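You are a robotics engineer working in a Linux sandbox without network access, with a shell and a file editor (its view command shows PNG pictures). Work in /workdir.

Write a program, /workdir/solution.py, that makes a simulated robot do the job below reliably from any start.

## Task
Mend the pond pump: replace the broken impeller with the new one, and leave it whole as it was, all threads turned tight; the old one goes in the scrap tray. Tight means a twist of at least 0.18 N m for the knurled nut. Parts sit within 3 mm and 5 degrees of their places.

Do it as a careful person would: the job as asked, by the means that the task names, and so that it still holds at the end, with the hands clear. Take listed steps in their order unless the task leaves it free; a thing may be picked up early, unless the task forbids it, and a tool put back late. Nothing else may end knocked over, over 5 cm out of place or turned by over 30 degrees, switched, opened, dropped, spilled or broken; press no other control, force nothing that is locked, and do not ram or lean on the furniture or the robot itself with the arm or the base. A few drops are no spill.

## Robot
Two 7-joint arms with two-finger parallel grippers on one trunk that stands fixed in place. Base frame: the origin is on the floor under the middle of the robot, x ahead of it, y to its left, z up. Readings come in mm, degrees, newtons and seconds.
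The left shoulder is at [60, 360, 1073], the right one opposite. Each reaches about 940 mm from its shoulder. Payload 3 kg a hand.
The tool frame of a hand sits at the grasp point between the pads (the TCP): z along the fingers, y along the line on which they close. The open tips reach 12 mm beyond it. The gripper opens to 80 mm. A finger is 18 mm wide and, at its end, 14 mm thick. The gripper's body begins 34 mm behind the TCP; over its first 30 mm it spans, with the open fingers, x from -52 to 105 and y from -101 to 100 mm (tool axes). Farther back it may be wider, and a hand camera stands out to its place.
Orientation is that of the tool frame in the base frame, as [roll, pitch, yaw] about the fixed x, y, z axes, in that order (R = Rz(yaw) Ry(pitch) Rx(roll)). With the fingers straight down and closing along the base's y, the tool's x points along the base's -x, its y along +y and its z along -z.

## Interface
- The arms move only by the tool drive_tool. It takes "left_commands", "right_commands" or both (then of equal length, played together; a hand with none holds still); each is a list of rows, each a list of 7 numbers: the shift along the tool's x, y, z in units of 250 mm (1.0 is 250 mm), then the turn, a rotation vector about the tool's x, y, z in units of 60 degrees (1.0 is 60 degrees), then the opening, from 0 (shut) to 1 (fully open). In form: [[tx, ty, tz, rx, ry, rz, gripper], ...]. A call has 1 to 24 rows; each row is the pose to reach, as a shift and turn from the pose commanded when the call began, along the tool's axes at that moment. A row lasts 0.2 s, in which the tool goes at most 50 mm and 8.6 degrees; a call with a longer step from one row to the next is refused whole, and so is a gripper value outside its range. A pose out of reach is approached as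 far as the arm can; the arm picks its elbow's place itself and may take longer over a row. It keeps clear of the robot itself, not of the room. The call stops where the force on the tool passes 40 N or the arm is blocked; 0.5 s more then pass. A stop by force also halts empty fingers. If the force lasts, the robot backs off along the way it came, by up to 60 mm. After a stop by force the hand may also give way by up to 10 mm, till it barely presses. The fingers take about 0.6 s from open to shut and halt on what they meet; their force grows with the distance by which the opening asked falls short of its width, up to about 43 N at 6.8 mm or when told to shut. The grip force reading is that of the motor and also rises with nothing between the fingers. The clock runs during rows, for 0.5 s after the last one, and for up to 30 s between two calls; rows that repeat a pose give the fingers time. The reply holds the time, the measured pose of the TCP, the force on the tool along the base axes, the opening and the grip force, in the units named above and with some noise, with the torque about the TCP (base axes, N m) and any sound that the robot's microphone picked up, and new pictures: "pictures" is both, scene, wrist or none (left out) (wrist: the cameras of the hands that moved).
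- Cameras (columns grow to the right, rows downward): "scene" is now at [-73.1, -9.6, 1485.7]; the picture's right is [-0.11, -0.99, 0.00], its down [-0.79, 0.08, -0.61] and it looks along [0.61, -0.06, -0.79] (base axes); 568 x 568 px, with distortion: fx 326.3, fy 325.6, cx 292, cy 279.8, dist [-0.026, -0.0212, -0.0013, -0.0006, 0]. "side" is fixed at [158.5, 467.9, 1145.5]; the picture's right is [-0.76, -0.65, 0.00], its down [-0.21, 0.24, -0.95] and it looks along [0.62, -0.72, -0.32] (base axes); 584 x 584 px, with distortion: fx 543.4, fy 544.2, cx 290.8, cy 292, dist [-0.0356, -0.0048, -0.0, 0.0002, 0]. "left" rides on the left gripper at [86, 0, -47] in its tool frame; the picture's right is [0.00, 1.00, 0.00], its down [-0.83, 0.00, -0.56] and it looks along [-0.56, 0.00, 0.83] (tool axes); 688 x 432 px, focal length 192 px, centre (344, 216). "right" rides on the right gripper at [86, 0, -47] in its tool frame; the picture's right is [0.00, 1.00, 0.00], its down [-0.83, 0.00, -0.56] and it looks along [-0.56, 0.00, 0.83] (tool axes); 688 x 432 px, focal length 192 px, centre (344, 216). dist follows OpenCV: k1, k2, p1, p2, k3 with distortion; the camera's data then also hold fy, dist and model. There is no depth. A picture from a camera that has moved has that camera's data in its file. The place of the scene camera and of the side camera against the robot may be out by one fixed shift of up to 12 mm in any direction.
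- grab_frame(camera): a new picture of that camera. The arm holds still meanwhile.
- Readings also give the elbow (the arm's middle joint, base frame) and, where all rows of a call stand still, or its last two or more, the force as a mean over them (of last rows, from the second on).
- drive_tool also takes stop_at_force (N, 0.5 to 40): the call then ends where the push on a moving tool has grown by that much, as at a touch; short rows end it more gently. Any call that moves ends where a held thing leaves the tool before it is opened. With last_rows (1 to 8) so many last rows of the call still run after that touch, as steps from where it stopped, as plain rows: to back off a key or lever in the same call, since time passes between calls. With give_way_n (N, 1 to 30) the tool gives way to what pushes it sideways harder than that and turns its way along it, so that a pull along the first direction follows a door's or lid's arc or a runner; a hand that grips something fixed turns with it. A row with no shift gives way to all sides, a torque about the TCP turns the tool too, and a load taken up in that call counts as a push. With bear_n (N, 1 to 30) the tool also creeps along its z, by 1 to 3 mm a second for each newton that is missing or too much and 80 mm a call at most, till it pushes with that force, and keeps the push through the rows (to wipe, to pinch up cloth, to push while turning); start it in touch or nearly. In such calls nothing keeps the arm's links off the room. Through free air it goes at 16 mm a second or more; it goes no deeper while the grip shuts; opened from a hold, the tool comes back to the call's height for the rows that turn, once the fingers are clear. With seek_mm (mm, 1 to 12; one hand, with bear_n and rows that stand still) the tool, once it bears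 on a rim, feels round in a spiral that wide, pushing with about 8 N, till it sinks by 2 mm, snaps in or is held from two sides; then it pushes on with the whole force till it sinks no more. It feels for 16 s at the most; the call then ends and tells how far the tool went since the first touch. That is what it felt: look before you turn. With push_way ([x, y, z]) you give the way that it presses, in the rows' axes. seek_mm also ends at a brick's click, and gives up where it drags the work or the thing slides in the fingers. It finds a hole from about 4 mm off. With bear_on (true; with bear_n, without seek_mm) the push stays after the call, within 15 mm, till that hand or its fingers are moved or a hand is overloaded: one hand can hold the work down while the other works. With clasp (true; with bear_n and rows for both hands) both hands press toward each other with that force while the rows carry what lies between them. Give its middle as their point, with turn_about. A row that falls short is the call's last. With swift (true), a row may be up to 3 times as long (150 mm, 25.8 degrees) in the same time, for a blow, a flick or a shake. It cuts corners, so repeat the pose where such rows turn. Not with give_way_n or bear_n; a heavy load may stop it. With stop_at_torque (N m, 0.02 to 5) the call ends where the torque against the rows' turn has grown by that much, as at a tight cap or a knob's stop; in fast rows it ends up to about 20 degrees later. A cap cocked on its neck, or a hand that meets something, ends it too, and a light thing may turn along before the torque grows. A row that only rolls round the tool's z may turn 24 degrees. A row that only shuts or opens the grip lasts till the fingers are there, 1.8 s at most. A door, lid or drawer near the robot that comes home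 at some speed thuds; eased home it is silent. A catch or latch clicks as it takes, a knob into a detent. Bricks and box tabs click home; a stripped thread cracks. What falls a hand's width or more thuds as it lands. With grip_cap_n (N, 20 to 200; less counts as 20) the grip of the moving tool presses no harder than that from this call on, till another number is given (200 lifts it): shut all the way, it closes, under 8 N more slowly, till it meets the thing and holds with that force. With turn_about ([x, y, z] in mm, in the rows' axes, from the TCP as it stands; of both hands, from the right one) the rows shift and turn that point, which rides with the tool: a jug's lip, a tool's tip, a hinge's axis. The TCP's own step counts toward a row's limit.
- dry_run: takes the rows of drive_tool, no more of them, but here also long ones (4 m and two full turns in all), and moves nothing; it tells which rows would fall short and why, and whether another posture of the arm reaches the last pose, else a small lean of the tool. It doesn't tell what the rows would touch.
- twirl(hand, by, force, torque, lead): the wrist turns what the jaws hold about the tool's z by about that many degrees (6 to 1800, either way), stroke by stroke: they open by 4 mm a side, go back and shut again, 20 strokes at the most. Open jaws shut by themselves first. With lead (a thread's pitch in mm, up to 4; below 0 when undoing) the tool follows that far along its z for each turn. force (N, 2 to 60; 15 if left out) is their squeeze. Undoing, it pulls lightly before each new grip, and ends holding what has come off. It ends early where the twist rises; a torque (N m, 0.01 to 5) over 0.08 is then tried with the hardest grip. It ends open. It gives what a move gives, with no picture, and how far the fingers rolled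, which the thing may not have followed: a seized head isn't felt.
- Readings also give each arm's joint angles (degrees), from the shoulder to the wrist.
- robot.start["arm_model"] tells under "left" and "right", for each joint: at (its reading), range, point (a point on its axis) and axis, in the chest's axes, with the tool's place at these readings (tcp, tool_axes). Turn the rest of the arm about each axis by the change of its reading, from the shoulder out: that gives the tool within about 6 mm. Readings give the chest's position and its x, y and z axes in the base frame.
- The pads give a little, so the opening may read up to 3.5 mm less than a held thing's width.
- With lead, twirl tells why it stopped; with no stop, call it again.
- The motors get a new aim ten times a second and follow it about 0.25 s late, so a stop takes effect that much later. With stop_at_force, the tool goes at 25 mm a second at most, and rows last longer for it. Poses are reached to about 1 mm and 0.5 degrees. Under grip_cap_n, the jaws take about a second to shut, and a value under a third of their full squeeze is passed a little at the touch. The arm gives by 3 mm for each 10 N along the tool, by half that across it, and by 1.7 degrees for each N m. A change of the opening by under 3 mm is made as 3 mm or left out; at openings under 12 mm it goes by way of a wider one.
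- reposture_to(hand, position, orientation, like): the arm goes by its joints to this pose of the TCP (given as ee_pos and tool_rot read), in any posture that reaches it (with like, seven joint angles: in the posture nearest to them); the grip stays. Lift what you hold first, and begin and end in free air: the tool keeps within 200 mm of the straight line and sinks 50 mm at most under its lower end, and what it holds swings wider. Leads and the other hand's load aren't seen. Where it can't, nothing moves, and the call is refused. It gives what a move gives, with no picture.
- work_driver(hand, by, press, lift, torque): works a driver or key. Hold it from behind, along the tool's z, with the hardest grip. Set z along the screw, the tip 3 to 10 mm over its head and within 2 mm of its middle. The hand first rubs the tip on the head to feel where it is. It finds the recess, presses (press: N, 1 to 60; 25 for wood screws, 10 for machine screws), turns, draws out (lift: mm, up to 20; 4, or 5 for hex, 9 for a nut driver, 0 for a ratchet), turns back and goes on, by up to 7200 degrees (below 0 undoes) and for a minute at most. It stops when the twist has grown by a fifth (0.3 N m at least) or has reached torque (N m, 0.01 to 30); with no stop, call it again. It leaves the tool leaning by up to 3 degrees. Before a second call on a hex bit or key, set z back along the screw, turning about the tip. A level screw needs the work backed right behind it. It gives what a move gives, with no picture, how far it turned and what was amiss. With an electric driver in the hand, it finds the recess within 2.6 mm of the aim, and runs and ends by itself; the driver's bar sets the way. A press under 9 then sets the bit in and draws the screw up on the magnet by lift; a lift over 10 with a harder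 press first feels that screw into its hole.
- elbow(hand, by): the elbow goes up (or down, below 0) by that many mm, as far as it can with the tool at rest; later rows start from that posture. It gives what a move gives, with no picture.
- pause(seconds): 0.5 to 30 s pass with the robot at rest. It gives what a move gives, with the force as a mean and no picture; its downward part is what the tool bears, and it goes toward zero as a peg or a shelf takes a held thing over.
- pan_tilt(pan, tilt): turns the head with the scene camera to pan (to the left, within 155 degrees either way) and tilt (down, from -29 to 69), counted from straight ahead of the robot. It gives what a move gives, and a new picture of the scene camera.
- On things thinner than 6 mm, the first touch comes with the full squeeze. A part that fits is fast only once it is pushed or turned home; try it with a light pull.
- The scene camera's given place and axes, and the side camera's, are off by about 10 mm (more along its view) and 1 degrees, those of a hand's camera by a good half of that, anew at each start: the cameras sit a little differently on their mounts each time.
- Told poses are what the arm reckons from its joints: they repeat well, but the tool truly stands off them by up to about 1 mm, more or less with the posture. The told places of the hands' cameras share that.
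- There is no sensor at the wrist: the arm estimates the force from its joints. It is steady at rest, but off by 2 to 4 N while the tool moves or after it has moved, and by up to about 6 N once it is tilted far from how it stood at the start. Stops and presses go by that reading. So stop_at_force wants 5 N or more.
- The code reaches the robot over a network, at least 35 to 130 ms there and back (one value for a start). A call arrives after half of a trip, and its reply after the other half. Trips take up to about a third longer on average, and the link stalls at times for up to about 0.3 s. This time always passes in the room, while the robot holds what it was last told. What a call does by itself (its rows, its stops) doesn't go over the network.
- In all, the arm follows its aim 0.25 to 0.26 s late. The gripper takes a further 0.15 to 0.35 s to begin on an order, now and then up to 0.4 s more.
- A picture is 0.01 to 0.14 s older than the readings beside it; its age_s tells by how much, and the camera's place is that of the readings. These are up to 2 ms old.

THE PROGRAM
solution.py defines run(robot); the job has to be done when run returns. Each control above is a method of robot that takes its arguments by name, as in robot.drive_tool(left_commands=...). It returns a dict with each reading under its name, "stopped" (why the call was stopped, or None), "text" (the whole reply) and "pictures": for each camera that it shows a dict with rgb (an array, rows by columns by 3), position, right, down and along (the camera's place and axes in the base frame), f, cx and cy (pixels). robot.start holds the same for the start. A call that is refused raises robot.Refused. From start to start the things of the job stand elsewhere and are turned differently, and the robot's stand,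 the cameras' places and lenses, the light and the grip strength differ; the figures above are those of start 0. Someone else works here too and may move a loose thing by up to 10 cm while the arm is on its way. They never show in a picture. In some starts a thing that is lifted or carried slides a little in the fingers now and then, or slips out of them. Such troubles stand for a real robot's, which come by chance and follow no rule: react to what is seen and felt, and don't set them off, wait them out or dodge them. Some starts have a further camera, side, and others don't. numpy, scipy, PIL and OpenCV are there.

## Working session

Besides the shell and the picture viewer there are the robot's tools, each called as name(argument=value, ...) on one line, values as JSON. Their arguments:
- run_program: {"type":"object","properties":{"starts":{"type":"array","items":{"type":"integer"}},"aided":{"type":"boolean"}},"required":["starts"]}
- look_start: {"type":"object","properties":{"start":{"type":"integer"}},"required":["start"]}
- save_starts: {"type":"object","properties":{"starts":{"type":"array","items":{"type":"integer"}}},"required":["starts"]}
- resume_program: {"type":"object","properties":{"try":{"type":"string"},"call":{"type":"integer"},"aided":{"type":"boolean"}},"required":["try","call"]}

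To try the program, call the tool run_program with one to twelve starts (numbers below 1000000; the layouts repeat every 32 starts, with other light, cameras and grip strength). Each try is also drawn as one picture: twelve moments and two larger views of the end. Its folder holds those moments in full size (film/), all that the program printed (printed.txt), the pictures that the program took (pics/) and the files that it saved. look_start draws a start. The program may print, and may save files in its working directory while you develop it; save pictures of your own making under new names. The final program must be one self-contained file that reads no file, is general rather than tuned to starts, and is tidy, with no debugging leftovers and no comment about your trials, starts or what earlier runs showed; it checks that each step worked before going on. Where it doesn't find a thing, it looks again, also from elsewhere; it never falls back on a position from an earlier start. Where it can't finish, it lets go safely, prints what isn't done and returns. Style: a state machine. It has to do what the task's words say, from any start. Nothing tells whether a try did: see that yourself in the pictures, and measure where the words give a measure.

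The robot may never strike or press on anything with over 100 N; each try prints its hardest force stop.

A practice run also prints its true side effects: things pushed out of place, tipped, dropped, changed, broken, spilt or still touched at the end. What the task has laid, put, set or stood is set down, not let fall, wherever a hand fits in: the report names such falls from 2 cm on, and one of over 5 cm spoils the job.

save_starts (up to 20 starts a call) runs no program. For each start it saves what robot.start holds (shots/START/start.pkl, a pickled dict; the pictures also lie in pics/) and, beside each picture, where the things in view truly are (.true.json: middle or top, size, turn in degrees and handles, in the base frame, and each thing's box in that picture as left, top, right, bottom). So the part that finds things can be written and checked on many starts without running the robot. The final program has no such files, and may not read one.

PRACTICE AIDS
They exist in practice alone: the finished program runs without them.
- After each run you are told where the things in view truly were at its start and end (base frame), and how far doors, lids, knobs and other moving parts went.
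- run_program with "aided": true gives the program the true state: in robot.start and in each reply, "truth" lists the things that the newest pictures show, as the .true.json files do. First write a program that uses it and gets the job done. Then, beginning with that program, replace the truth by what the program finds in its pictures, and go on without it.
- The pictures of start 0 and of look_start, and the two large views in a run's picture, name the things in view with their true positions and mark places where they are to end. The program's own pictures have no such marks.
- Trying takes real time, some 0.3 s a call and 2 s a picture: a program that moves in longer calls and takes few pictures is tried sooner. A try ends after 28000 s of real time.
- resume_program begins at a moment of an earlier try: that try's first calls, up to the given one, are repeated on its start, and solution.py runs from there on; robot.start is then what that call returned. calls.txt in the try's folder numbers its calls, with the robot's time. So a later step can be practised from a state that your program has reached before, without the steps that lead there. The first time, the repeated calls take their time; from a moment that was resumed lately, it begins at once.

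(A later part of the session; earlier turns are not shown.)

```bash
cd /workdir && cat src/b_vision.py
```

```text
# ---------------------------------------------------------------- seeing

SCATTER = np.random.default_rng(0).normal(size=(120, 5))


def blur(image, sigma):
    return cv2.GaussianBlur(image, (0, 0), sigma)


def sample(image, pixels):
    """An image's values at pixels of any array shape; zero outside it."""
    flat = pixels.reshape(-1, 2).astype(np.float32)
    block = np.resize(flat, (len(flat) // 1024 + 1, 1024, 2))
    values = cv2.remap(image, block, None, cv2.INTER_LINEAR)
    return values.reshape(block.size // 2, -1)[:len(flat)].reshape(pixels.shape[:-1] + image.shape[2:])


class View:
    """A hand camera's picture, with the camera's place, its edges and its colours."""

    FINGER_TIPS = np.array([0.0, 31.0, 92.0])   # in the camera's told axes

    def __init__(self, picture, mount=None):
        self.focal = picture['f']
        self.centre = np.array([picture['cx'], picture['cy']]) - 0.5
        self.told_place = np.array(picture['position'], float)
        axes = np.stack([picture['right'], picture['down'], picture['along']], 1)
        self.told_axes = Rotation.from_matrix(axes)
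        self.remount(np.zeros(6) if mount is None else mount)

        rgb = blur(np.asarray(picture['rgb'], np.float32), 0.8)
        low, high = np.percentile(rgb.min(2), (75, 92))
        self.rgb = rgb / rgb[(rgb.min(2) >= low) & (rgb.min(2) <= high)].mean(0)
        self.down, self.right = np.gradient(np.sqrt(self.rgb + 0.15), axis=(0, 1))
        xx, yy, xy = [(a * b).mean(2) for a, b in
                      ((self.right, self.right), (self.down, self.down), (self.right, self.down))]
        self.grain = 2.5 * np.sqrt(np.percentile(xx + yy, 35))
        self.busy = np.sqrt(blur(xx + yy, 1.5))
        strength = self.busy ** 2 + self.grain ** 2
        # edges by their doubled angle, whichever side is the darker, and by their signed slope
        self.edges = np.dstack([(xx - yy) / strength, 2 * xy / strength,
                                self.right.mean(2) / np.sqrt(strength), self.down.mean(2) / np.sqrt(strength)])
        self.soft_edges = blur(self.edges, 1.3)

    def remount(self, mount):
        """Allow for the camera's shift and turn on its mount."""
        self.place = self.told_place + self.told_axes.apply(mount[:3])
        self.axes = (self.told_axes * Rotation.from_rotvec(mount[3:], degrees=True)).as_matrix()
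        self.last_row = self.pixel(self.told_place + self.told_axes.apply(self.FINGER_TIPS))[1]

    def pixel(self, points):
        local = (points - self.place) @ self.axes
        return local[..., :2] / np.maximum(local[..., 2:], 1.0) * self.focal + self.centre

    def ground(self, pixels, z):
        """Where the rays through pixels meet the level z."""
        ray = joined((pixels - self.centre) / self.focal, 1.0) @ self.axes.T
        return self.place[:2] + ray[..., :2] * (z - self.place[2]) / np.minimum(ray[..., 2:], -1e-3)

    def tinted(self, tint):
        """Mask of the pixels that have a named look."""
        red, green, blue = colours = np.moveaxis(blur(self.rgb, 1.0) + 0.04, 2, 0)
        darkest, brightest = colours.min(0), colours.max(0)
        return {'green': (green > 1.25 * red) & (green > 1.15 * blue),
                'blue': (blue > 1.7 * red) & (blue > 1.45 * green),
                'red': (red > 1.9 * green) & (red > 1.9 * blue),
                'brown': (red > 1.25 * blue) & (red < 2.1 * green) & (red > green) & (blue < 0.55),
                'bare': (self.busy < 0.03) & (darkest > 0.4) & (brightest < 1.4 * darkest),
                'dark': (np.maximum(red, green) < 0.4),
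                'glinting': (ndimage.maximum_filter(self.busy, 9) > 0.025) & (blur(blue, 3) > 0.14)}[tint]


@dataclass(frozen=True)
class Ring:
    """A circular edge of a figure."""
    radius: float
    height: float
    samples: int
    darker: int = 0    # 1 if it is darker inside than outside
    skip: float = 0.0  # the angle to either side of its near point where it is unclear


class Figure:
    """How a round thing looks, and the means to find it in pictures.

    Its stance is x, y, z of the middle of its underside, the bearing that
    its axis tilts toward, and that tilt.
    """

    def __init__(self, tint, anchor, drums, rings, rests=(0,)):
        self.tint, self.anchor = tint, anchor   # its colour at this height on its axis
        self.drums = drums                      # radius, bottom, top, samples on each flank
        self.rests = rests                      # tilts at which it can lie on a level top
        points = []                             # radius, bearing, height, darker inside, flank
        for ring in rings:
            angles = np.linspace(ring.skip, 360 - ring.skip, 2 * ring.samples + 1)[1::2]
            points += [(ring.radius, angle, ring.height, ring.darker, 0) for angle in angles]
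        for radius, bottom, top, samples in drums:
            for height in np.linspace(bottom, top, samples + 2)[1:-1]:
                points += [(radius, 0, height, 0, flank) for flank in (-1, 1)]
        self.radius, self.angle, self.height, self.darker, self.flank = np.array(points, float).T

    def middle(self, stance):
        return stance[:3] + self.anchor * axis_of(stance)

    def rest_height(self, tilt):
        cos, sin = cos_sin(tilt)
        return np.max([radius * abs(sin) - z * cos for radius, *ends, _ in self.drums for z in ends], 0)

    def outline(self, view, stance):
        """Pixels on its edges, their outward normals, and which of them are in sight."""
        foot, axis = stance[..., None, :3], axis_of(stance)[..., None, :]
        eye_up = ((view.place - foot) * axis).sum(-1)
        front = view.place - foot - eye_up[..., None] * axis
        eye_out = norm(front) + 1e-6
        front = front / eye_out[..., None]
        side = np.cross(axis, front)
        angle = np.radians(self.angle) + self.flank * np.arccos(np.minimum(self.radius / eye_out, 1))
        cos, sin = np.cos(angle), np.sin(angle)
        outward = cos[..., None] * front + sin[..., None] * side
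        points = foot + self.radius[:, None] * outward + self.height[:, None] * axis
        pixels = view.pixel(points)
        along = view.pixel(points + np.where(self.flank[:, None], axis, np.cross(axis, outward))) - pixels
        normals = along[..., ::-1] * (1, -1) / (norm(along)[..., None] + 1e-9)
        normals *= np.sign(((view.pixel(points + outward) - pixels) * normals).sum(-1, keepdims=True))

        seen = (pixels > 2).all(-1) & (pixels < (2 * view.centre[0] - 2, view.last_row)).all(-1)
        seen &= (self.flank == 0) | (eye_out > self.radius)
        x, y = self.radius * cos, self.radius * sin
        nearest = (self.radius ** 2 - x * eye_out) / ((eye_out - x) ** 2 + y ** 2 + 1e-9)
        for radius, bottom, top, _ in self.drums:
            ends = [np.clip((z - self.height) / (eye_up - self.height + 1e-6), 0, 1)
                    for z in (bottom + 0.01, top - 0.01)]
            share = np.clip(nearest, np.minimum(*ends), np.maximum(*ends))
            passes = np.hypot(x + share * (eye_out - x), y - share * y)
            seen &= (ends[0] == ends[1]) | (passes > radius - 1e-4)
        return pixels, normals, seen

    def score(self, view, stance, soft=False):
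        """How well the picture's edges follow its outline: about 1 at best, 0 by chance."""
        pixels, normals, seen = self.outline(view, stance)
        edges = sample(view.soft_edges if soft else view.edges, pixels)
        x, y = np.moveaxis(normals, -1, 0)
        either = edges[..., 0] * (x * x - y * y) + edges[..., 1] * 2 * x * y
        signed = edges[..., 2] * x + edges[..., 3] * y
        votes = np.where(self.darker, self.darker * signed, either).clip(-1, 1)
        return (votes * seen).sum(-1) / np.maximum(seen.sum(-1), 0.45 * len(self.radius))

    def match(self, view, stance, span):
        """The picture's edge points near its outline, with their normals scaled by trust."""
        pixels, normals, seen = self.outline(view, stance)
        steps = np.arange(-span, span + 0.1, 0.25)
        trail = pixels[:, None] + normals[:, None] * steps[:, None]
        slope = (sample(view.right, trail) * normals[:, None, :1]
                 + sample(view.down, trail) * normals[:, None, 1:])
        slope = np.where(self.darker[:, None], self.darker[:, None] * slope.mean(2), norm(slope) / 3 ** 0.5)
        slope = ndimage.gaussian_filter1d(slope, 2, axis=1, mode='nearest')
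        peaks = slope[:, 1:-1] * (slope[:, 1:-1] > np.maximum(slope[:, :-2], slope[:, 2:]))
        best = (peaks * np.exp(-(steps[1:-1] / span) ** 2)).argmax(1)
        rows = np.arange(len(pixels))
        trust = seen * np.clip(peaks[rows, best] / (2 * view.grain), 0, 1)
        return trail[rows, best + 1], normals * trust[:, None]

    def misfits(self, views, stance, matches):
        return np.concatenate([((self.outline(view, stance)[0] - found) * normals).sum(-1)
                               for view, (found, normals) in zip(views, matches)])

    def refine(self, views, stance, leeway):
        """Fit a stance to the edges in views; `leeway` tells how far each of its numbers may be off."""
        leeway, change = np.array(leeway, float), np.zeros(5)
        for spread, soft in ((0.6, True), (0.35, True), (0.2, False), (0.12, False)):
            trials = change + spread * SCATTER * (leeway > 0)
            scores = sum(self.score(view, stance + trials * leeway, soft) for view in views)
            change = trials[np.argsort(scores)[-3:]].mean(0)
        for span in (2.0, 1.75):
            matches = [self.match(view, stance + change * leeway, span) for view in views]
            change = solve(lambda c: self.misfits(views, stance + c * leeway, matches), change)
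        return stance + change * leeway

    def find(self, view, near, within, floors, tilts=(0,), allowed=None, leeway=(3, 3, 0, 15, 0)):
        """Stances on any of some levels that fit the picture, each with its score, the best first."""
        pixels = 2.0 * np.argwhere(view.tinted(self.tint)[:int(view.last_row):2, ::2])[:, ::-1]
        stances = []
        for floor, tilt in product(floors, tilts):
            for turn in range(0, 360, 20 if tilt % 180 else 360):
                stance = np.array([0, 0, floor + self.rest_height(tilt), turn, tilt])
                anchor = self.anchor * axis_of(stance)
                xy = view.ground(pixels, stance[2] + anchor[2])
                xy = xy[norm(xy - near) < within]
                xy = xy[allowed(xy)] if allowed else xy
                stances.append(stance + np.pad(xy - anchor[:2], ((0, 0), (0, 3))))
        stances, found = np.concatenate(stances), []
        batches = np.array_split(stances, len(stances) // 1000 + 1)
        scores = np.concatenate([self.score(view, batch, soft=True) for batch in batches])
        while len(found) < 6 and scores.max(initial=0) > 0.15:
            stance = stances[scores.argmax()]
            alike = norm(stances[:, :3] - stance[:3]) + 15 * norm(axis_of(stances) - axis_of(stance)) < 9
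            scores[alike | (scores < 0.6 * scores.max())] = 0
            stance = self.refine([view], stance, leeway)
            found.append((float(self.score(view, stance)), stance))
        return sorted(found, key=lambda entry: -entry[0])

    def hunt(self, views, near, within, allowed):
        """Like find, but at any height and lying in any way; the view that shows it worst counts half."""
        found = []
        for view in views:
            for _, stance in self.find(view, near, within, (TABLE, DECK), self.rests, allowed):
                ray = self.middle(stance) - view.place
                rises = np.arange(TABLE, DECK + 45, 1.5) + self.rest_height(stance[4]) - stance[2]
                trials = stance + rises[:, None] * joined(ray / ray[2], 0, 0)
                stance = trials[sum(self.score(other, trials, soft=True) for other in views).argmax()]
                stance = self.refine(views, stance, (2, 2, 2, 8, 8 if stance[4] % 180 else 0))
                scores = sorted(self.score(other, stance) for other in views)
                found.append((np.mean(scores + scores[1:]), stance))
        return sorted((entry for entry in found if allowed(entry[1][:2])), key=lambda entry: -entry[0])


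def solve(misfits, guess):
    """Robust least squares for numbers scaled so that their likely size is 1."""
    unit = np.eye(len(guess))
    for _ in range(2):
        base = misfits(guess)
        slopes = np.stack([misfits(guess + 0.01 * step) - base for step in unit], 1) / 0.01
        change = 0 * guess
        for _ in range(8):
            rest = base + slopes @ change
            scale = max(0.7, 1.5 * abs(rest).sum() / (np.count_nonzero(rest) + 1))
            weighted = slopes.T / (1 + (rest / scale) ** 2)
            change = -np.linalg.solve(weighted @ slopes + 0.5 * unit, weighted @ base + 0.5 * guess)
        guess = guess + change
    return guess


def find_turn(views, middle, features):
    """The bearing of three features (figure, height) on the stud circle, and their mean score."""
    turns = np.arange(0, 360, 0.2)
    scores = np.mean([figure.score(view, joined(middle + STUD_CIRCLE * heading(turns + 120 * k), z, 0, 0))
                      for view in views for k, (figure, z) in enumerate(features)], 0)
    scores = ndimage.gaussian_filter1d(scores, 2.5, mode='wrap')
    return turns[scores.argmax()], scores.max()


def find_mount(figure, sightings, stance, doubt):
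    """A camera's shift and turn on its mount, from views of one upright thing and its stance in each.

    The thing truly has the given stance, give or take `doubt` sideways.
    """
    views, stances = zip(*sightings)
    start = np.r_[np.zeros(6), stance]
    leeway, change = np.array([5, 5, 5, 0.6, 0.6, 0.6, doubt, doubt, 0, 0, 0]), np.zeros(11)

    def misfits(change):
        numbers = start + change * leeway
        for view in views:
            view.remount(numbers[:6])
        return figure.misfits(views, numbers[6:], matches)

    for _ in range(3):
        matches = [figure.match(view, seen, 2.5) for view, seen in zip(views, stances)]
        change = solve(misfits, change)
        misfits(change)
        stances = [(start + change * leeway)[6:]] * len(views)
    if np.mean([figure.score(view, stances[0]) for view in views]) < 0.5:
        raise Setback('the views of the pump do not agree')
    return (change * leeway)[:6], stances[0]


class TableMap:
    """Where the table top is, and where it is bare."""

    CELL = 4.0
    GRID = np.stack(np.meshgrid(np.arange(250, 1100, CELL), np.arange(-900, 1000, CELL)), -1)

    def __init__(self, view, pump):
        patches, _ = ndimage.label(self.from_above(view, 'bare', TABLE))
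        nearby = patches[(norm(self.GRID - pump) < 220) & (patches > 0)]
        if len(nearby) < 1500:
            raise Setback('the table is not to be seen')
        bare = (patches == np.bincount(nearby).argmax()).astype(np.uint8)
        top = cv2.fillConvexPoly(np.zeros_like(bare), cv2.convexHull(cv2.findNonZero(bare)), 1)
        self.room = self.CELL * ndimage.distance_transform_edt(bare)
        self.inland = self.CELL * ndimage.distance_transform_edt(top)

    def add(self, view):
        """Take in the wide bare patches that a further view shows close by."""
        close = norm(self.GRID - view.place[:2]) < 1.5 * (view.place[2] - TABLE)
        patches, _ = ndimage.label(self.from_above(view, 'bare', TABLE) & close & (self.inland > 0))
        wide = (patches > 0) & (np.bincount(patches.ravel())[patches] > 1000)
        self.room = self.CELL * ndimage.distance_transform_edt(wide | (self.room > 0))

    def from_above(self, view, tint, z):
        mask = view.tinted(tint)[:int(view.last_row)].astype(np.float32)
        return sample(mask, view.pixel(joined(self.GRID, z))) > 0.5

    def at(self, layer, xy):
        return sample(layer, (xy - self.GRID[0, 0]) / self.CELL)

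    def find_tray(self, view):
        """The middle of the red tray, or None."""
        red = ndimage.binary_closing(self.from_above(view, 'red', TABLE + 18) & (self.inland > 10), iterations=2)
        outlines, _ = cv2.findContours(red.astype(np.uint8), cv2.RETR_EXTERNAL, cv2.CHAIN_APPROX_NONE)
        for outline in sorted(outlines, key=cv2.contourArea, reverse=True):
            middle, sides, _ = cv2.minAreaRect(outline)
            inside = cv2.fillConvexPoly(np.zeros(red.shape, np.uint8), cv2.convexHull(outline), 1)
            if 90 < min(sides) * self.CELL and max(sides) * self.CELL < 210 and red[inside > 0].mean() > 0.5:
                return self.GRID[0, 0] + self.CELL * np.array(middle)
        return None


# ---------------------------------------------------------------- the parts

CAGE_LOOK = Figure('green', 55, [(68.7, 0, 50.5, 4), (15.8, 50.5, 74, 3)],
                   [Ring(68.7, 50.5, 70, skip=60), Ring(15.6, 74, 16)], rests=(0, 15, 35))
COVER_LOOK = Figure('dark', 32, [(63.7, 0, 5.7, 0), (15, 5.7, 32, 3)],
                    [Ring(63.7, 5.7, 60), Ring(15, 32, 16), Ring(10.6, 32, 30, darker=1)], rests=(0, 15, 35))
HOUSING_LOOK = Figure('dark', 70, [(64.1, 0, 69.7, 0)],
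                      [Ring(64.1, 69.7, 60), Ring(32.5, 70.4, 50), Ring(28.5, 70.4, 20)])
NUT_LOOK = Figure('glinting', 12, [(7, 0, 7, 2), (12.5, 7, 16.6, 4)],
                  [Ring(12.5, 16.6, 28), Ring(12.5, 7, 16), Ring(7, 0, 12), Ring(7, 7, 12),
                   Ring(3, 17, 16, darker=1), Ring(3, 0, 12, darker=1)], rests=(0, 47, 90, 180))
NEW_LOOK, OLD_LOOK = (Figure(tint, 55, [(10, 0, 35, 8), (23, 35, 37, 0), (7, 37, 67, 8)],
                             [Ring(10, 0, 16), Ring(23, 37, 36), Ring(7, 67, 16)], rests=(0, 70, 125))
                      for tint in ('blue', 'brown'))
STUD_LOOK = Figure('glinting', 8, [(3, 0, 10.4, 6)], [Ring(2.5, 11, 12), Ring(3.5, 0, 12)])
HOLE_LOOK = Figure('dark', 0, [], [Ring(3.7, 0, 16, darker=1)])


@dataclass(frozen=True)
class Shape:
    """Measures for handling a round part; heights count from its underside."""
    radius: float
    height: float
    grip: float      # height of the TCP in a grip from above
    hold: float      # height of the point to take it by when it lies over
    width: float     # finger gap in a grip
    opening: float   # finger gap for coming and going
    seat: float      # where its underside lies in the whole pump
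    lead_in: float   # how far over its seat it first can touch
    steady: float    # the tilt from which it still falls upright
    span: float = 0  # finger gap that takes it in however it lies, if there is one

    def trouble(self, tilt):
        """The cost of letting it go at a tilt."""
        return 4 * tilt + 300 * (tilt > self.steady)


CAGE = Shape(70, 75, 71, 68, 31, 56, TABLE + 62, 42, 40)
COVER = Shape(64, 32, 24, 24, 29, 44, DECK, 21, 40)
NUT = Shape(13, 17, 18, 12, 25, 33, DECK + 6, 11, 25, 37)
IMPELLER = Shape(23, 68, 64, 62, 13, 34, TABLE + 22, 48, 9, 80)


@dataclass(eq=False)
class Part:
    """What is known of one part."""
    name: str
    shape: Shape
    figure: Figure
    where: str = 'pump'        # pump, table, hand, tray or lost
    stance: np.ndarray = None
    spot: np.ndarray = None    # the place on the table that is kept free for it

    def __post_init__(self):
        self.stance = np.array([0, 0, self.shape.seat, 0, 0], float)

    def moved_to(self, stance):
        """Take on a measured stance; a nearly plumb axis counts as plumb."""
        axis = axis_of(stance)
        tilt = np.degrees(np.arccos(axis[2]))
        plumb = 180.0 * round(tilt / 180)
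        self.stance = joined(stance[:3], bearing(axis), tilt if abs(tilt - plumb) > 6 else plumb)

    @property
    def xy(self):
        return self.figure.middle(self.stance)[:2]

    @property
    def floor(self):
        return self.stance[2] - self.figure.rest_height(self.stance[4])

    def bulk(self, stance):
        """Upright cylinders (x, y, radius, top) that enclose it at a stance."""
        cos, sin = np.abs(cos_sin(stance[4]))
        for radius, bottom, top, _ in self.figure.drums:
            x, y, z = stance[:3] + (bottom + top) / 2 * axis_of(stance)
            half = (top - bottom) / 2
            yield x, y, np.hypot(radius, half * sin) + 1, z + half * cos + radius * sin + 1
```

```bash
cd /workdir && sed -n 1,480p src/c_job.py
```

```text
# ---------------------------------------------------------------- planning

@dataclass
class Move:
    """One way to take a part from where it is to another place."""
    cost: float
    arm: Arm = None
    grip: np.ndarray = None     # the hand's pose for taking it
    opening: float = None
    rough: bool = False         # a lying part is pinched anyhow, just to shift it
    leave: np.ndarray = None    # the hand's pose for leaving it
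    stance: np.ndarray = None   # the part's stance then

    def __lt__(self, other):
        return self.cost < other.cost


def hand_points(poses, opening):
    """Points on the gripper's fingers, body, camera and wrist at each pose."""
    half, across = opening / 2, np.linspace(-101, 101, 13)
    finger = [(half, FINGER_TIP), (half + 14, FINGER_TIP), (half + 16, -4), (half + 28, -21)]
    fingers = [(x, side * y, z) for x in (-9, 9) for side in (-1, 1) for y, z in finger]
    body = [*product((-22, 0, 22), across, [-34]), *product((-32, 32), across[::2], (-70, -105))]
    outline = [(-52, -82), (-52, -40), (52, -70), (72, -52), (93, -43), (106, -60)]
    fittings = [(x, y, z) for y in (-17, 17) for x, z in outline]
    wrist = product((-55, 55), (-45, 0, 45), (-150, -200))
    return poses[:, None, :3] + np.array([*fingers, *body, *fittings, *wrist]) @ tool_axes(poses).inv().as_matrix()


class Scene:
    """What stands where, and the choice of places and grips among it."""

    def __init__(self):
        self.cage = Part('strainer cage', CAGE, CAGE_LOOK)
        self.cover = Part('pump cover', COVER, COVER_LOOK)
        self.nuts = [Part('knurled nut', NUT, NUT_LOOK) for _ in range(3)]
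        self.old = Part('broken impeller', IMPELLER, OLD_LOOK)
        self.new = Part('new impeller', IMPELLER, NEW_LOOK, 'lost')
        self.parts = [self.cage, self.cover, *self.nuts, self.old, self.new]
        self.table = self.tray = None
        self.pump = self.home = self.bench = None   # where the pump is, belongs and is worked on
        self.stud_turn, self.home_turn = 0.0, None
        self.fitter = None                          # the arm that works on the pump
        self.bumps = []                             # things felt but not seen
        self.bad_poses = []                         # poses of the hand that did not work

    def seat_of(self, part):
        """A part's stance in the whole pump."""
        xy = self.pump
        if part.shape is NUT:
            xy = xy + STUD_CIRCLE * heading(self.stud_turn + 120 * self.nuts.index(part))
        return joined(xy, part.shape.seat, self.stud_turn, 0)

    def move_pump(self, xy):
        self.pump = xy
        for part in self.parts:
            if part.where == 'pump':
                part.stance = raised(self.seat_of(part), part.stance[2] - part.shape.seat)

    def pump_look(self):
        """The figure that the pump shows from above, and the height of its underside."""
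        for part in (self.cage, self.cover):
            if part.where == 'pump':
                return part.figure, part.stance[2]
        return HOUSING_LOOK, TABLE

    def pump_track(self):
        return np.vstack([self.pump, np.linspace(self.home, self.bench, 4)])

    def in_the_way(self, part):
        return norm(self.pump_track() - part.xy).min() < 95 + part.shape.radius

    def things(self, but=None, planned=False):
        """What stands on the table (or is planned to), as upright cylinders.

        Each is x, y, radius, top, and whether it is solid or only has something somewhere in it.
        """
        solid = [(*self.seat_of(nut)[:2], 4, STUD_TOP) for nut in self.nuts]
        vague = self.bumps + ([] if self.tray is None else [(*self.tray, 80, CLUTTER)])
        for xy in self.pump_track() if planned else [self.pump]:
            solid += [(*xy, 70, DECK - 7), (*xy, 65, DECK + 25 * planned)]
            vague += [(*xy, 100, DECK - 15)]
        for part in self.parts:
            if part is not but and part.where in ('pump', 'table', 'tray'):
                solid += part.bulk(part.stance)
            if part is not but and planned and part.spot is not None:
                in_passing = part.shape is IMPELLER   # it needs its place, but only for a moment
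                solid += part.bulk(joined(part.spot, TABLE - part.shape.height * in_passing, 0, 0))
        return np.vstack([joined(solid, 1), joined(vague, 0)])

    def effort(self, arm, poses, opening, things):
        """How awkward each pose of the open hand is; infinite if the hand cannot get there."""
        low, high = arm.yaw_range(poses[:, :2])
        wound, lean = abs(poses[:, 3] - (low + high) / 2), abs(poses[:, 4])
        effort = lean * (0.8 + lean / 200) + 0.15 * np.maximum(wound - 90, 0)
        for bad in self.bad_poses:
            effort += np.maximum(120 - norm((poses - bad) * (1, 1, 0, 2, 3)), 0)
        points = hand_points(poses, opening)
        possible = arm.reaches(poses) & (wound <= (high - low) / 2) & (points[..., 2].min(1) > TABLE + 0.5)
        effort[~possible] = np.inf
        points = points[possible]
        beside = norm(points[..., None, :2] - things[:, :2]) - things[:, 2]
        gaps = np.maximum(beside, 2 * (points[..., None, 2] - things[:, 3])).min(1)
        from_clutter = np.maximum(self.table.at(self.table.room, points[..., :2]), 2 * (points[..., 2] - CLUTTER))
        effort[possible] += 3 * np.clip(18 - joined(gaps, from_clutter.min(1)), 0, 30).sum(1)
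        effort[possible] += np.where((gaps * things[:, 4] < -1.5).any(1), np.inf, 0)
        return effort

    def grips(self, part, stance, leans, rough=False):
        """The poses that take a part at a stance; unless rough, the fingers close across its axis."""
        shape, (turn, tilt) = part.shape, stance[3:]
        aligned = tilt % 180 and not rough
        spacing = 180 if aligned else 30 if part is self.cover else 15
        attitudes = np.array(list(product(turn % spacing + np.arange(-360, 360, spacing), leans)))
        point = stance[:3] + (shape.height / 2 if rough else shape.hold if tilt else shape.grip) * axis_of(stance)
        poses = joined(point, *attitudes.T)
        lowest = stance[2] - part.figure.rest_height(tilt) + tip_depth(poses[:, 4]) + 1
        if aligned:
            return drawn_back(poses, np.maximum(lowest - point[2], 0)[:, None] / axis_of(poses)[:, 2:])
        poses[:, 2] = lowest if rough else np.maximum(point[2], lowest)
        return poses

    def plan(self, arm, part, goal, may_lean=True):
        """The handiest move of a part to a stance, or to as upright a stance there as can be had."""
        shape, tilt, best = part.shape, part.stance[4], Move(np.inf)
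        leans = np.arange(-48, 61, 4) if tilt or may_lean else [0]
        for rough in (False, True) if tilt and shape.span else (False,):
            grips, opening = self.grips(part, part.stance, leans, rough), shape.span if rough else shape.opening
            costs = self.effort(arm, grips, opening, self.things(part)) + 0.03 * abs(grips[:, 3] - arm.aim[3])
            costs += rough * (100 + shape.trouble(tilt))
            for k in np.argsort(costs):
                if costs[k] < best.cost:
                    move = Move(costs[k], arm, grips[k], opening, rough)
                    best = min(best, self.plan_leave(part, move, goal, best.cost))
        return best

    def plan_leave(self, part, move, goal, limit=np.inf):
        """Complete a move, whose grip is chosen, in the handiest way that costs less than a limit."""
        shape, grip, (turn, tilt) = part.shape, move.grip, part.stance[3:]
        spins, tilts = np.arange(-180, 181, 30), {*np.arange(0, max(tilt - 40, 1), 4), tilt}
        if part is self.cover and goal[2] == DECK:
            spins = wrap(goal[3] - turn, 120) + (np.zeros(1) if part.where == 'pump' else np.arange(-240, 241, 120))
        if move.rough or part is self.old:
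            tilts = {tilt}
        spin, left = np.array(list(product(spins, tilts))).T
        side = np.sign(grip[4] - 10 if tilt == 180 else cos_sin(grip[3] - turn)[0])
        stances = joined(goal[:2], goal[2] + part.figure.rest_height(left),
                         spin + np.where(left < tilt, grip[3] + 90 * (1 - side), turn), left)
        stances[:, :2] -= part.shape.height / 2 * axis_of(stances)[:, :2]
        leaves = joined(np.zeros(3), grip[3] + spin, grip[4] - side * (tilt - left))
        foot = tool_axes(grip).inv().apply(part.stance[:3] - grip[:3])
        leaves[:, :3] = stances[:, :3] - tool_axes(leaves).apply(foot)
        costs = move.cost + (0.15 if shape.span else 0.4) * abs(spin) + shape.trouble(left) * (not move.rough)
        costs[(costs >= limit) | (leaves[:, 4] < -48) | (leaves[:, 4] > 60)] = np.inf
        worthy = costs < np.inf
        if worthy.any():
            costs[worthy] += self.effort(move.arm, leaves[worthy], move.opening, self.things(part))
        lying = (costs < limit) & (left > shape.steady) & (part is not self.old)
        if lying.any():   # it will have to be taken again
            again = joined(goal[:2], goal[2] + 17, self.fitter.unwound(goal[:2], stances[lying, 3]), 36)
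            costs[lying] += np.minimum(self.effort(self.fitter, again, shape.opening, self.things(part)), 200)
        k = costs.argmin()
        return replace(move, cost=costs[k], leave=leaves[k], stance=stances[k])

    def free_spots(self, part, also=None, toward=None, away=None):
        """Yield a part's stance at clear places in the fitter's reach, the best first. The last is kept for it.

        With `also`, that arm has to reach them too, on the part's way from or to `toward`.
        With `away`, they leave room for the hand round that place.
        """
        def effort_at(other, xy):
            poses = self.grips(other, joined(xy, TABLE, 0, 0), [0])
            return self.effort(self.fitter, poses, other.shape.opening, self.things(other, planned=True)).min()

        shape, table = part.shape, self.table
        spots = table.GRID[::2, ::2][table.room[::2, ::2] > max(shape.radius, 30)]
        poses = joined(spots, TABLE + shape.grip, 0, 0)
        things = self.things(part, planned=True)
        room = (norm(spots[:, None] - things[:, :2]) - things[:, 2]).min(1) - shape.radius
        inland = table.at(table.inland, spots)
        cost = norm(spots - (self.bench if part.spot is None else part.spot))
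        wanted = 120 if part.stance[4] else 40   # setting a part upright takes more room
        cost += 3 * np.maximum(wanted - room, 0) + 3 * np.maximum(wanted - table.at(table.room, spots), 0)
        cost += 1.5 * np.maximum(130 - inland, 0) + 1.5 * np.maximum(60 - self.fitter.slack(poses), 0)
        if also:
            cost += 4 * np.maximum(20 - also.slack(poses), 0)
        if toward is not None:
            cost += 0.3 * norm(spots - toward)
        usable = (room > 12) & (inland > 35) & (self.fitter.slack(poses) > 10)
        if away is not None:
            usable &= norm(spots - away) > 150 + shape.radius
        others = [(p, p.xy if p.spot is None else p.spot) for p in self.parts
                  if p is not part and (p.where == 'table' or p.spot is not None)]
        part.spot = None
        others = [(p, xy, effort_at(p, xy)) for p, xy in others]
        for bearable, k in product((15, 90), np.argsort(cost)):
            part.spot = spots[k]
            if usable[k] and all(effort_at(p, xy) <= max(before, bearable) + 1
                                 for p, xy, before in [(part, part.spot, 0)] + others if norm(xy - part.spot) < 220):
                usable &= norm(spots - part.spot) > 60
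                yield joined(part.spot, TABLE, 0, 0)
        part.spot = None

    def free_spot(self, part, also=None, toward=None):
        stance = next(self.free_spots(part, also, toward), None)
        if stance is None:
            raise Setback(f'there is no free place for the {part.name}')
        return stance

    def plan_places(self, arms):
        """Choose where the pump is worked on and where its parts wait."""
        fitter, z = self.fitter, TABLE + IMPELLER.grip
        outward = heading(fitter.outward(self.pump))
        farthest_nut = joined(self.pump + STUD_CIRCLE * outward, NUT.seat + NUT.grip, 0, 0)
        short = 20 - fitter.slack(farthest_nut)
        self.bench = self.pump - (short if short > 8 else 0) * outward
        for part in self.parts:
            part.spot = None
        self.free_spot(self.cover)
        for part, far_end in ((self.old, self.tray), (self.new, self.new.xy)):
            there = joined(far_end, z, 0, 0)
            if fitter.slack(there) < 0:
                self.free_spot(part, max(arms, key=lambda arm: arm.slack(there)), far_end)
        for part in (*self.nuts, self.cage):
            self.free_spot(part)

    def safe_levels(self, poses, opening, load=None, load_foot=None):
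        """For each pose of the hand, the least height at which it and its load clear everything."""
        points, things = hand_points(poses, opening), self.things()
        margins = np.full(points.shape[1], 16.0)
        if load:
            underside = poses[:, :3] + tool_axes(poses).apply(load_foot) - (load.stance[2] - load.floor) * UP
            points = np.concatenate([points, underside[:, None]], 1)
            margins = np.r_[margins, 10 + load.shape.radius]
        near = norm(points[..., None, :2] - things[:, :2]) - things[:, 2] < margins[:, None]
        tops = np.where(near, things[:, 3], TABLE).max(-1)
        if self.table:
            unknown = (self.table.at(self.table.room, points[..., :2]) < margins - 8)
            tops = np.maximum(tops, CLUTTER * unknown)
        return poses[:, 2] + (tops + 10 - points[..., 2]).max(-1)


# ---------------------------------------------------------------- looking and handling

class Worker(Scene):
    """The skills that the job is made of."""

    SURE = 0.5      # the least score of a figure that is really there
    LIKELY = 0.3    # a score that is worth a closer look

    def __init__(self, robot):
        super().__init__()
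        self.robot = robot
        self.arms = [Arm(robot, 'left'), Arm(robot, 'right')]
        self.arm = None                # the arm now at work; the other rests
        self.held = self.move = None   # the part in the hand, and the move that it is on
        self.held_foot = np.zeros(3)   # the middle of the held part's underside, in tool axes

    # ---- getting about

    def use(self, arm):
        if arm is not self.arm:
            self.rest()
            self.arm = arm
            arm.unwind(arm.ready)
        elif arm.contorted:
            self.travel(arm.ready)
            arm.unwind(arm.ready)
        if arm.mount is None and arm is not self.fitter:
            self.calibrate(doubt=1)

    def rest(self):
        if self.arm:
            self.travel(self.arm.ready)
            self.arm.unwind(self.arm.resting)
            self.arm = None

    def travel(self, goal, picture=False):
        """Rise, cross over and sink to a pose, at the end by feel where it is tight.

        A load is kept as low as it can be.
        """
        def levels_along(poses):
            return self.safe_levels(poses, max(arm.opening, arm.gap), self.held, self.held_foot)

        arm = self.arm
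        shortfall = levels_along(goal[None])[0] - goal[2]
        tight = shortfall > 3
        above = raised(goal, shortfall * tight)
        stations = [arm.aim, above]
        if norm(np.delete(goal - arm.aim, 2)) > 9:
            steps = len(line(arm.aim, raised(goal, arm.aim[2] - goal[2]), 25))
            track = arm.drawn_in(np.linspace(arm.aim, goal, steps + 1))
            levels = levels_along(track)
            if self.held:
                levels = ndimage.maximum_filter1d(levels, 3) + (25 if abs(goal[4] - arm.aim[4]) > 2 else 0)
                track[:, 2] = np.minimum(np.maximum.accumulate(levels), np.maximum.accumulate(levels[::-1])[::-1])
                stations[1:1] = track
            else:
                stations[1:1] = self.empty_way(goal, max(levels.max() + 8, TABLE + 105))
        path = [arm.drawn_in(row) for a, b in zip(stations, stations[1:]) for row in line(a, b)]
        if tight:
            stopped = arm.play(path + [above]) or arm.creep(goal) or arm.play([goal] * 2, picture)
        else:
            stopped = arm.play(path + [goal] * (1 + picture), picture)
        self.check_hold()
        if stopped or norm(arm.pose - goal) > 8:
            arm.take_stock()
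            self.bad_poses.append(goal)
            raise Setback(f'the {arm.side} hand did not get through')

    def empty_way(self, goal, level):
        """Stations for the empty hand, which spins fastest upright and on the spot."""
        arm = self.arm
        first, last = (raised(pose, max(level - pose[2], 0)) for pose in (arm.aim, goal))
        if abs(goal[3] - first[3]) < 50:
            return [first, last]
        lows, highs = zip(arm.yaw_range(first[:2]), arm.yaw_range(goal[:2]))
        place = joined(arm.nearest_to(first[:2], first[2] + abs(first[4])), first[2] + abs(first[4]))
        yaw = np.clip(goal[3], max(lows) - 8, min(highs) + 8)
        return [first, joined(place, first[3], 0), joined(place, yaw, 0), last]

    # ---- looking

    def look(self, pose):
        arm = self.arm
        self.travel(pose, picture=True)
        arm.reckon()
        view = View(arm.reply['pictures'][arm.side], arm.mount)
        if self.table and arm.mount is not None:
            self.table.add(view)
        return view

    def look_round(self, xy, z, turns=(0,)):
        """Views from over a place, or from as near as the arm gets, with the hand turned in some ways."""
        arm = self.arm
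        arm.opening = 80.0
        xy = arm.nearest_to(xy, z)
        poses = joined(xy, z, np.sort(arm.outward(xy) + arm.sign * np.array(turns)), 0)
        poses[:, 2] = max(z, *self.safe_levels(poses, arm.opening) + 6)
        return [self.look(pose) for pose in (poses if arm.aim[3] < poses[:, 3].mean() else poses[::-1])]

    def calibrate(self, doubt):
        """Learn how the hand camera sits on its mount, by looking at the pump from all round."""
        arm, (figure, z) = self.arm, self.pump_look()
        station = arm.nearest_to(self.pump, DECK + 180)
        height = DECK + 112 + 0.35 * norm(station - self.pump)
        aside = 60 * heading(arm.outward(station) + 90)
        sightings = []
        for xy, rise, turns in ((station + aside, 50, [0]), (station - aside, 50, [0]), (station, 0, ALL_ROUND)):
            for view in self.look_round(xy, height + rise, turns):
                found = figure.find(view, self.pump, 50, (z - 8, z, z + 8), leeway=(4, 4, 4, 0, 0))
                if found and found[0][0] > self.SURE:
                    sightings.append((view, found[0][1]))
        if len(sightings) < 3:
            raise Setback('the pump is not to be seen')
        arm.mount, stance = find_mount(figure, sightings, joined(self.pump, z, 0, 0), doubt)
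        self.move_pump(stance[:2])

    def look_at_pump(self, turns=(0,)):
        """Measure the pump's middle and the bearing of its studs afresh."""
        self.use(self.fitter)
        figure, z = self.pump_look()
        close = DECK + (110 if figure is CAGE_LOOK else 75)
        for rise in (0, 0, 100, 0, 200, 0, 0):
            views = self.look_round(self.pump, close + rise, (0,) if rise else turns)
            found = figure.find(views[-1], self.pump, 40 + 1.5 * rise, [z])
            if not found or found[0][0] < self.SURE:
                continue
            middle = figure.refine(views, found[0][1], (1, 1, 0, 0, 0))[:2]
            settled = not rise and norm(middle - self.pump) < 15
            if settled and figure is not CAGE_LOOK:
                features = [(NUT_LOOK, nut.stance[2]) if nut.where == 'pump' else (STUD_LOOK, NUT.seat)
                            for nut in self.nuts]
                self.stud_turn += wrap(find_turn(views, middle, features)[0] - self.stud_turn, 120)
            self.move_pump(middle)
            if settled:
                return
        raise Setback('the pump is not to be seen')

    def measure_pump(self):
        self.look_at_pump(ALL_ROUND)

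    def look_at_tray(self):
        for height in (190, 300):
            tray = self.table.find_tray(self.look_round(self.tray, TABLE + height)[0])
            if tray is not None:
                self.tray = tray
                return
        raise Setback('the tray is not to be seen')

    def sight(self, part, view):
        """Confirm a part near its known stance, and take its exact place from the view."""
        if part.where == 'pump' and part.shape is IMPELLER:
            found = HOUSING_LOOK.find(view, self.pump, 20, [TABLE])
        else:
            found = part.figure.find(view, part.xy, 20, [part.floor], [part.stance[4]])
        if not found or found[0][0] < self.SURE - 0.05:
            expected = part.xy
            if part.where == 'pump':
                self.look_at_pump()
            if norm(part.xy - expected) < 5:
                part.where = 'lost'
            raise Setback(f'the {part.name} is not where it was')
        stance = found[0][1]
        if part is self.cover and part.where != 'pump' and not stance[4]:
            stance[3] = find_turn([view], stance[:2], [(HOLE_LOOK, stance[2] + 6)] * 3)[0]
        elif not stance[4] % 180:
            stance[3] = part.stance[3]
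        part.stance = joined(stance[:2], part.stance[2], *stance[3:])
        if part.where == 'pump' and part.shape is not NUT:
            self.move_pump(part.xy)

    def scan(self, part, xy, z, within, turns):
        """Look round from over a place. Returns the stances that the part might have near it, with their scores."""
        def allowed(at):
            twins = [p.xy for p in self.parts if p.figure is part.figure and p.where != 'lost']
            return np.all([self.table.at(self.table.inland, at) > 0] + [norm(at - twin) > 15 for twin in twins], 0)

        there = joined(xy, DECK, 0, 0)
        self.use(max(self.arms, key=lambda arm: min(arm.slack(there), 0) + 110 * (arm is self.arm)))
        views = self.look_round(xy, z - 0.4 * min(self.arm.slack(there), 0), turns)
        return part.figure.hunt(views, xy, within, allowed)

    def examine(self, part, stance):
        """Look closely from all round at what may be a lost part. Returns whether it is that."""
        top = max(cylinder[3] for cylinder in part.bulk(stance))
        found = self.scan(part, part.figure.middle(stance)[:2], top + 65, 60, ALL_ROUND)
        if found and found[0][0] > self.SURE:
            self.note_stance(part, found[0][1])
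        return part.where != 'lost'

    def locate(self, part):
        """Search for a lost part, ever wider round its last place."""
        things, examined = self.things(), []
        ground = things[norm(things[:, :2] - part.xy) < things[:, 2] + 70, 3].max(initial=TABLE)
        ring = [part.xy + distance * heading(angle) for distance in (200, 400) for angle in (90, 270, 180, 0)]
        places = [(part.xy, min(ground + part.shape.height, TABLE + 125) + 75, 180), (part.xy, TABLE + 240, 400)]
        places += [(xy, TABLE + 200, 300) for xy in ring if self.table.at(self.table.inland, xy) > 100]
        for place in places:
            for score, stance in self.scan(part, *place, (-50, 50))[:4]:
                xy = part.figure.middle(stance)[:2]
                if score > self.LIKELY and all(norm(xy - other) > 25 for other in examined):
                    examined.append(xy)
                    if self.examine(part, stance):
                        return
        raise Setback(f'the {part.name} is not to be found')

    def note_stance(self, part, stance):
        """Take a found part as seated, in the tray or loose, by its stance."""
        part.moved_to(stance)
        part.where = 'table'
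        seat = self.seat_of(part)
        if not part.stance[4] and norm(part.xy - seat[:2]) < 4 and abs(stance[2] - seat[2] - 2) < 7:
            part.where, part.spot = 'pump', None
            part.stance = raised(seat, np.clip(stance[2] - seat[2], 0, THREAD))
        elif part is self.old and norm(part.xy - self.tray) < 55 and part.floor < TABLE + 10:
            part.where, part.spot = 'tray', None
        elif abs(part.floor - TABLE) < 2.5:
            part.stance[2] += TABLE - part.floor

    # ---- handling

    def check_hold(self):
        part, arm = self.held, self.arm
        if part and (arm.gap < 0.45 * part.shape.width or 'left the' in (arm.reply['stopped'] or '')):
            self.held, part.where, part.stance = None, 'lost', joined(arm.pose[:2], TABLE, 0, 0)
            raise Setback(f'the {part.name} slipped out of the fingers')

    def reach_round(self, part, choose_move):
        """Bring the open fingers round a part, by sight. Returns the move that this begins."""
        arm, move = self.arm, choose_move()
        for _ in range(5):
            arm.opening = move.opening
            self.sight(part, self.look(drawn_back(move.grip, 45)))
            move = choose_move()
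            if norm(drawn_back(move.grip, 45) - arm.aim) < 9 and move.opening == arm.opening:
                break
```

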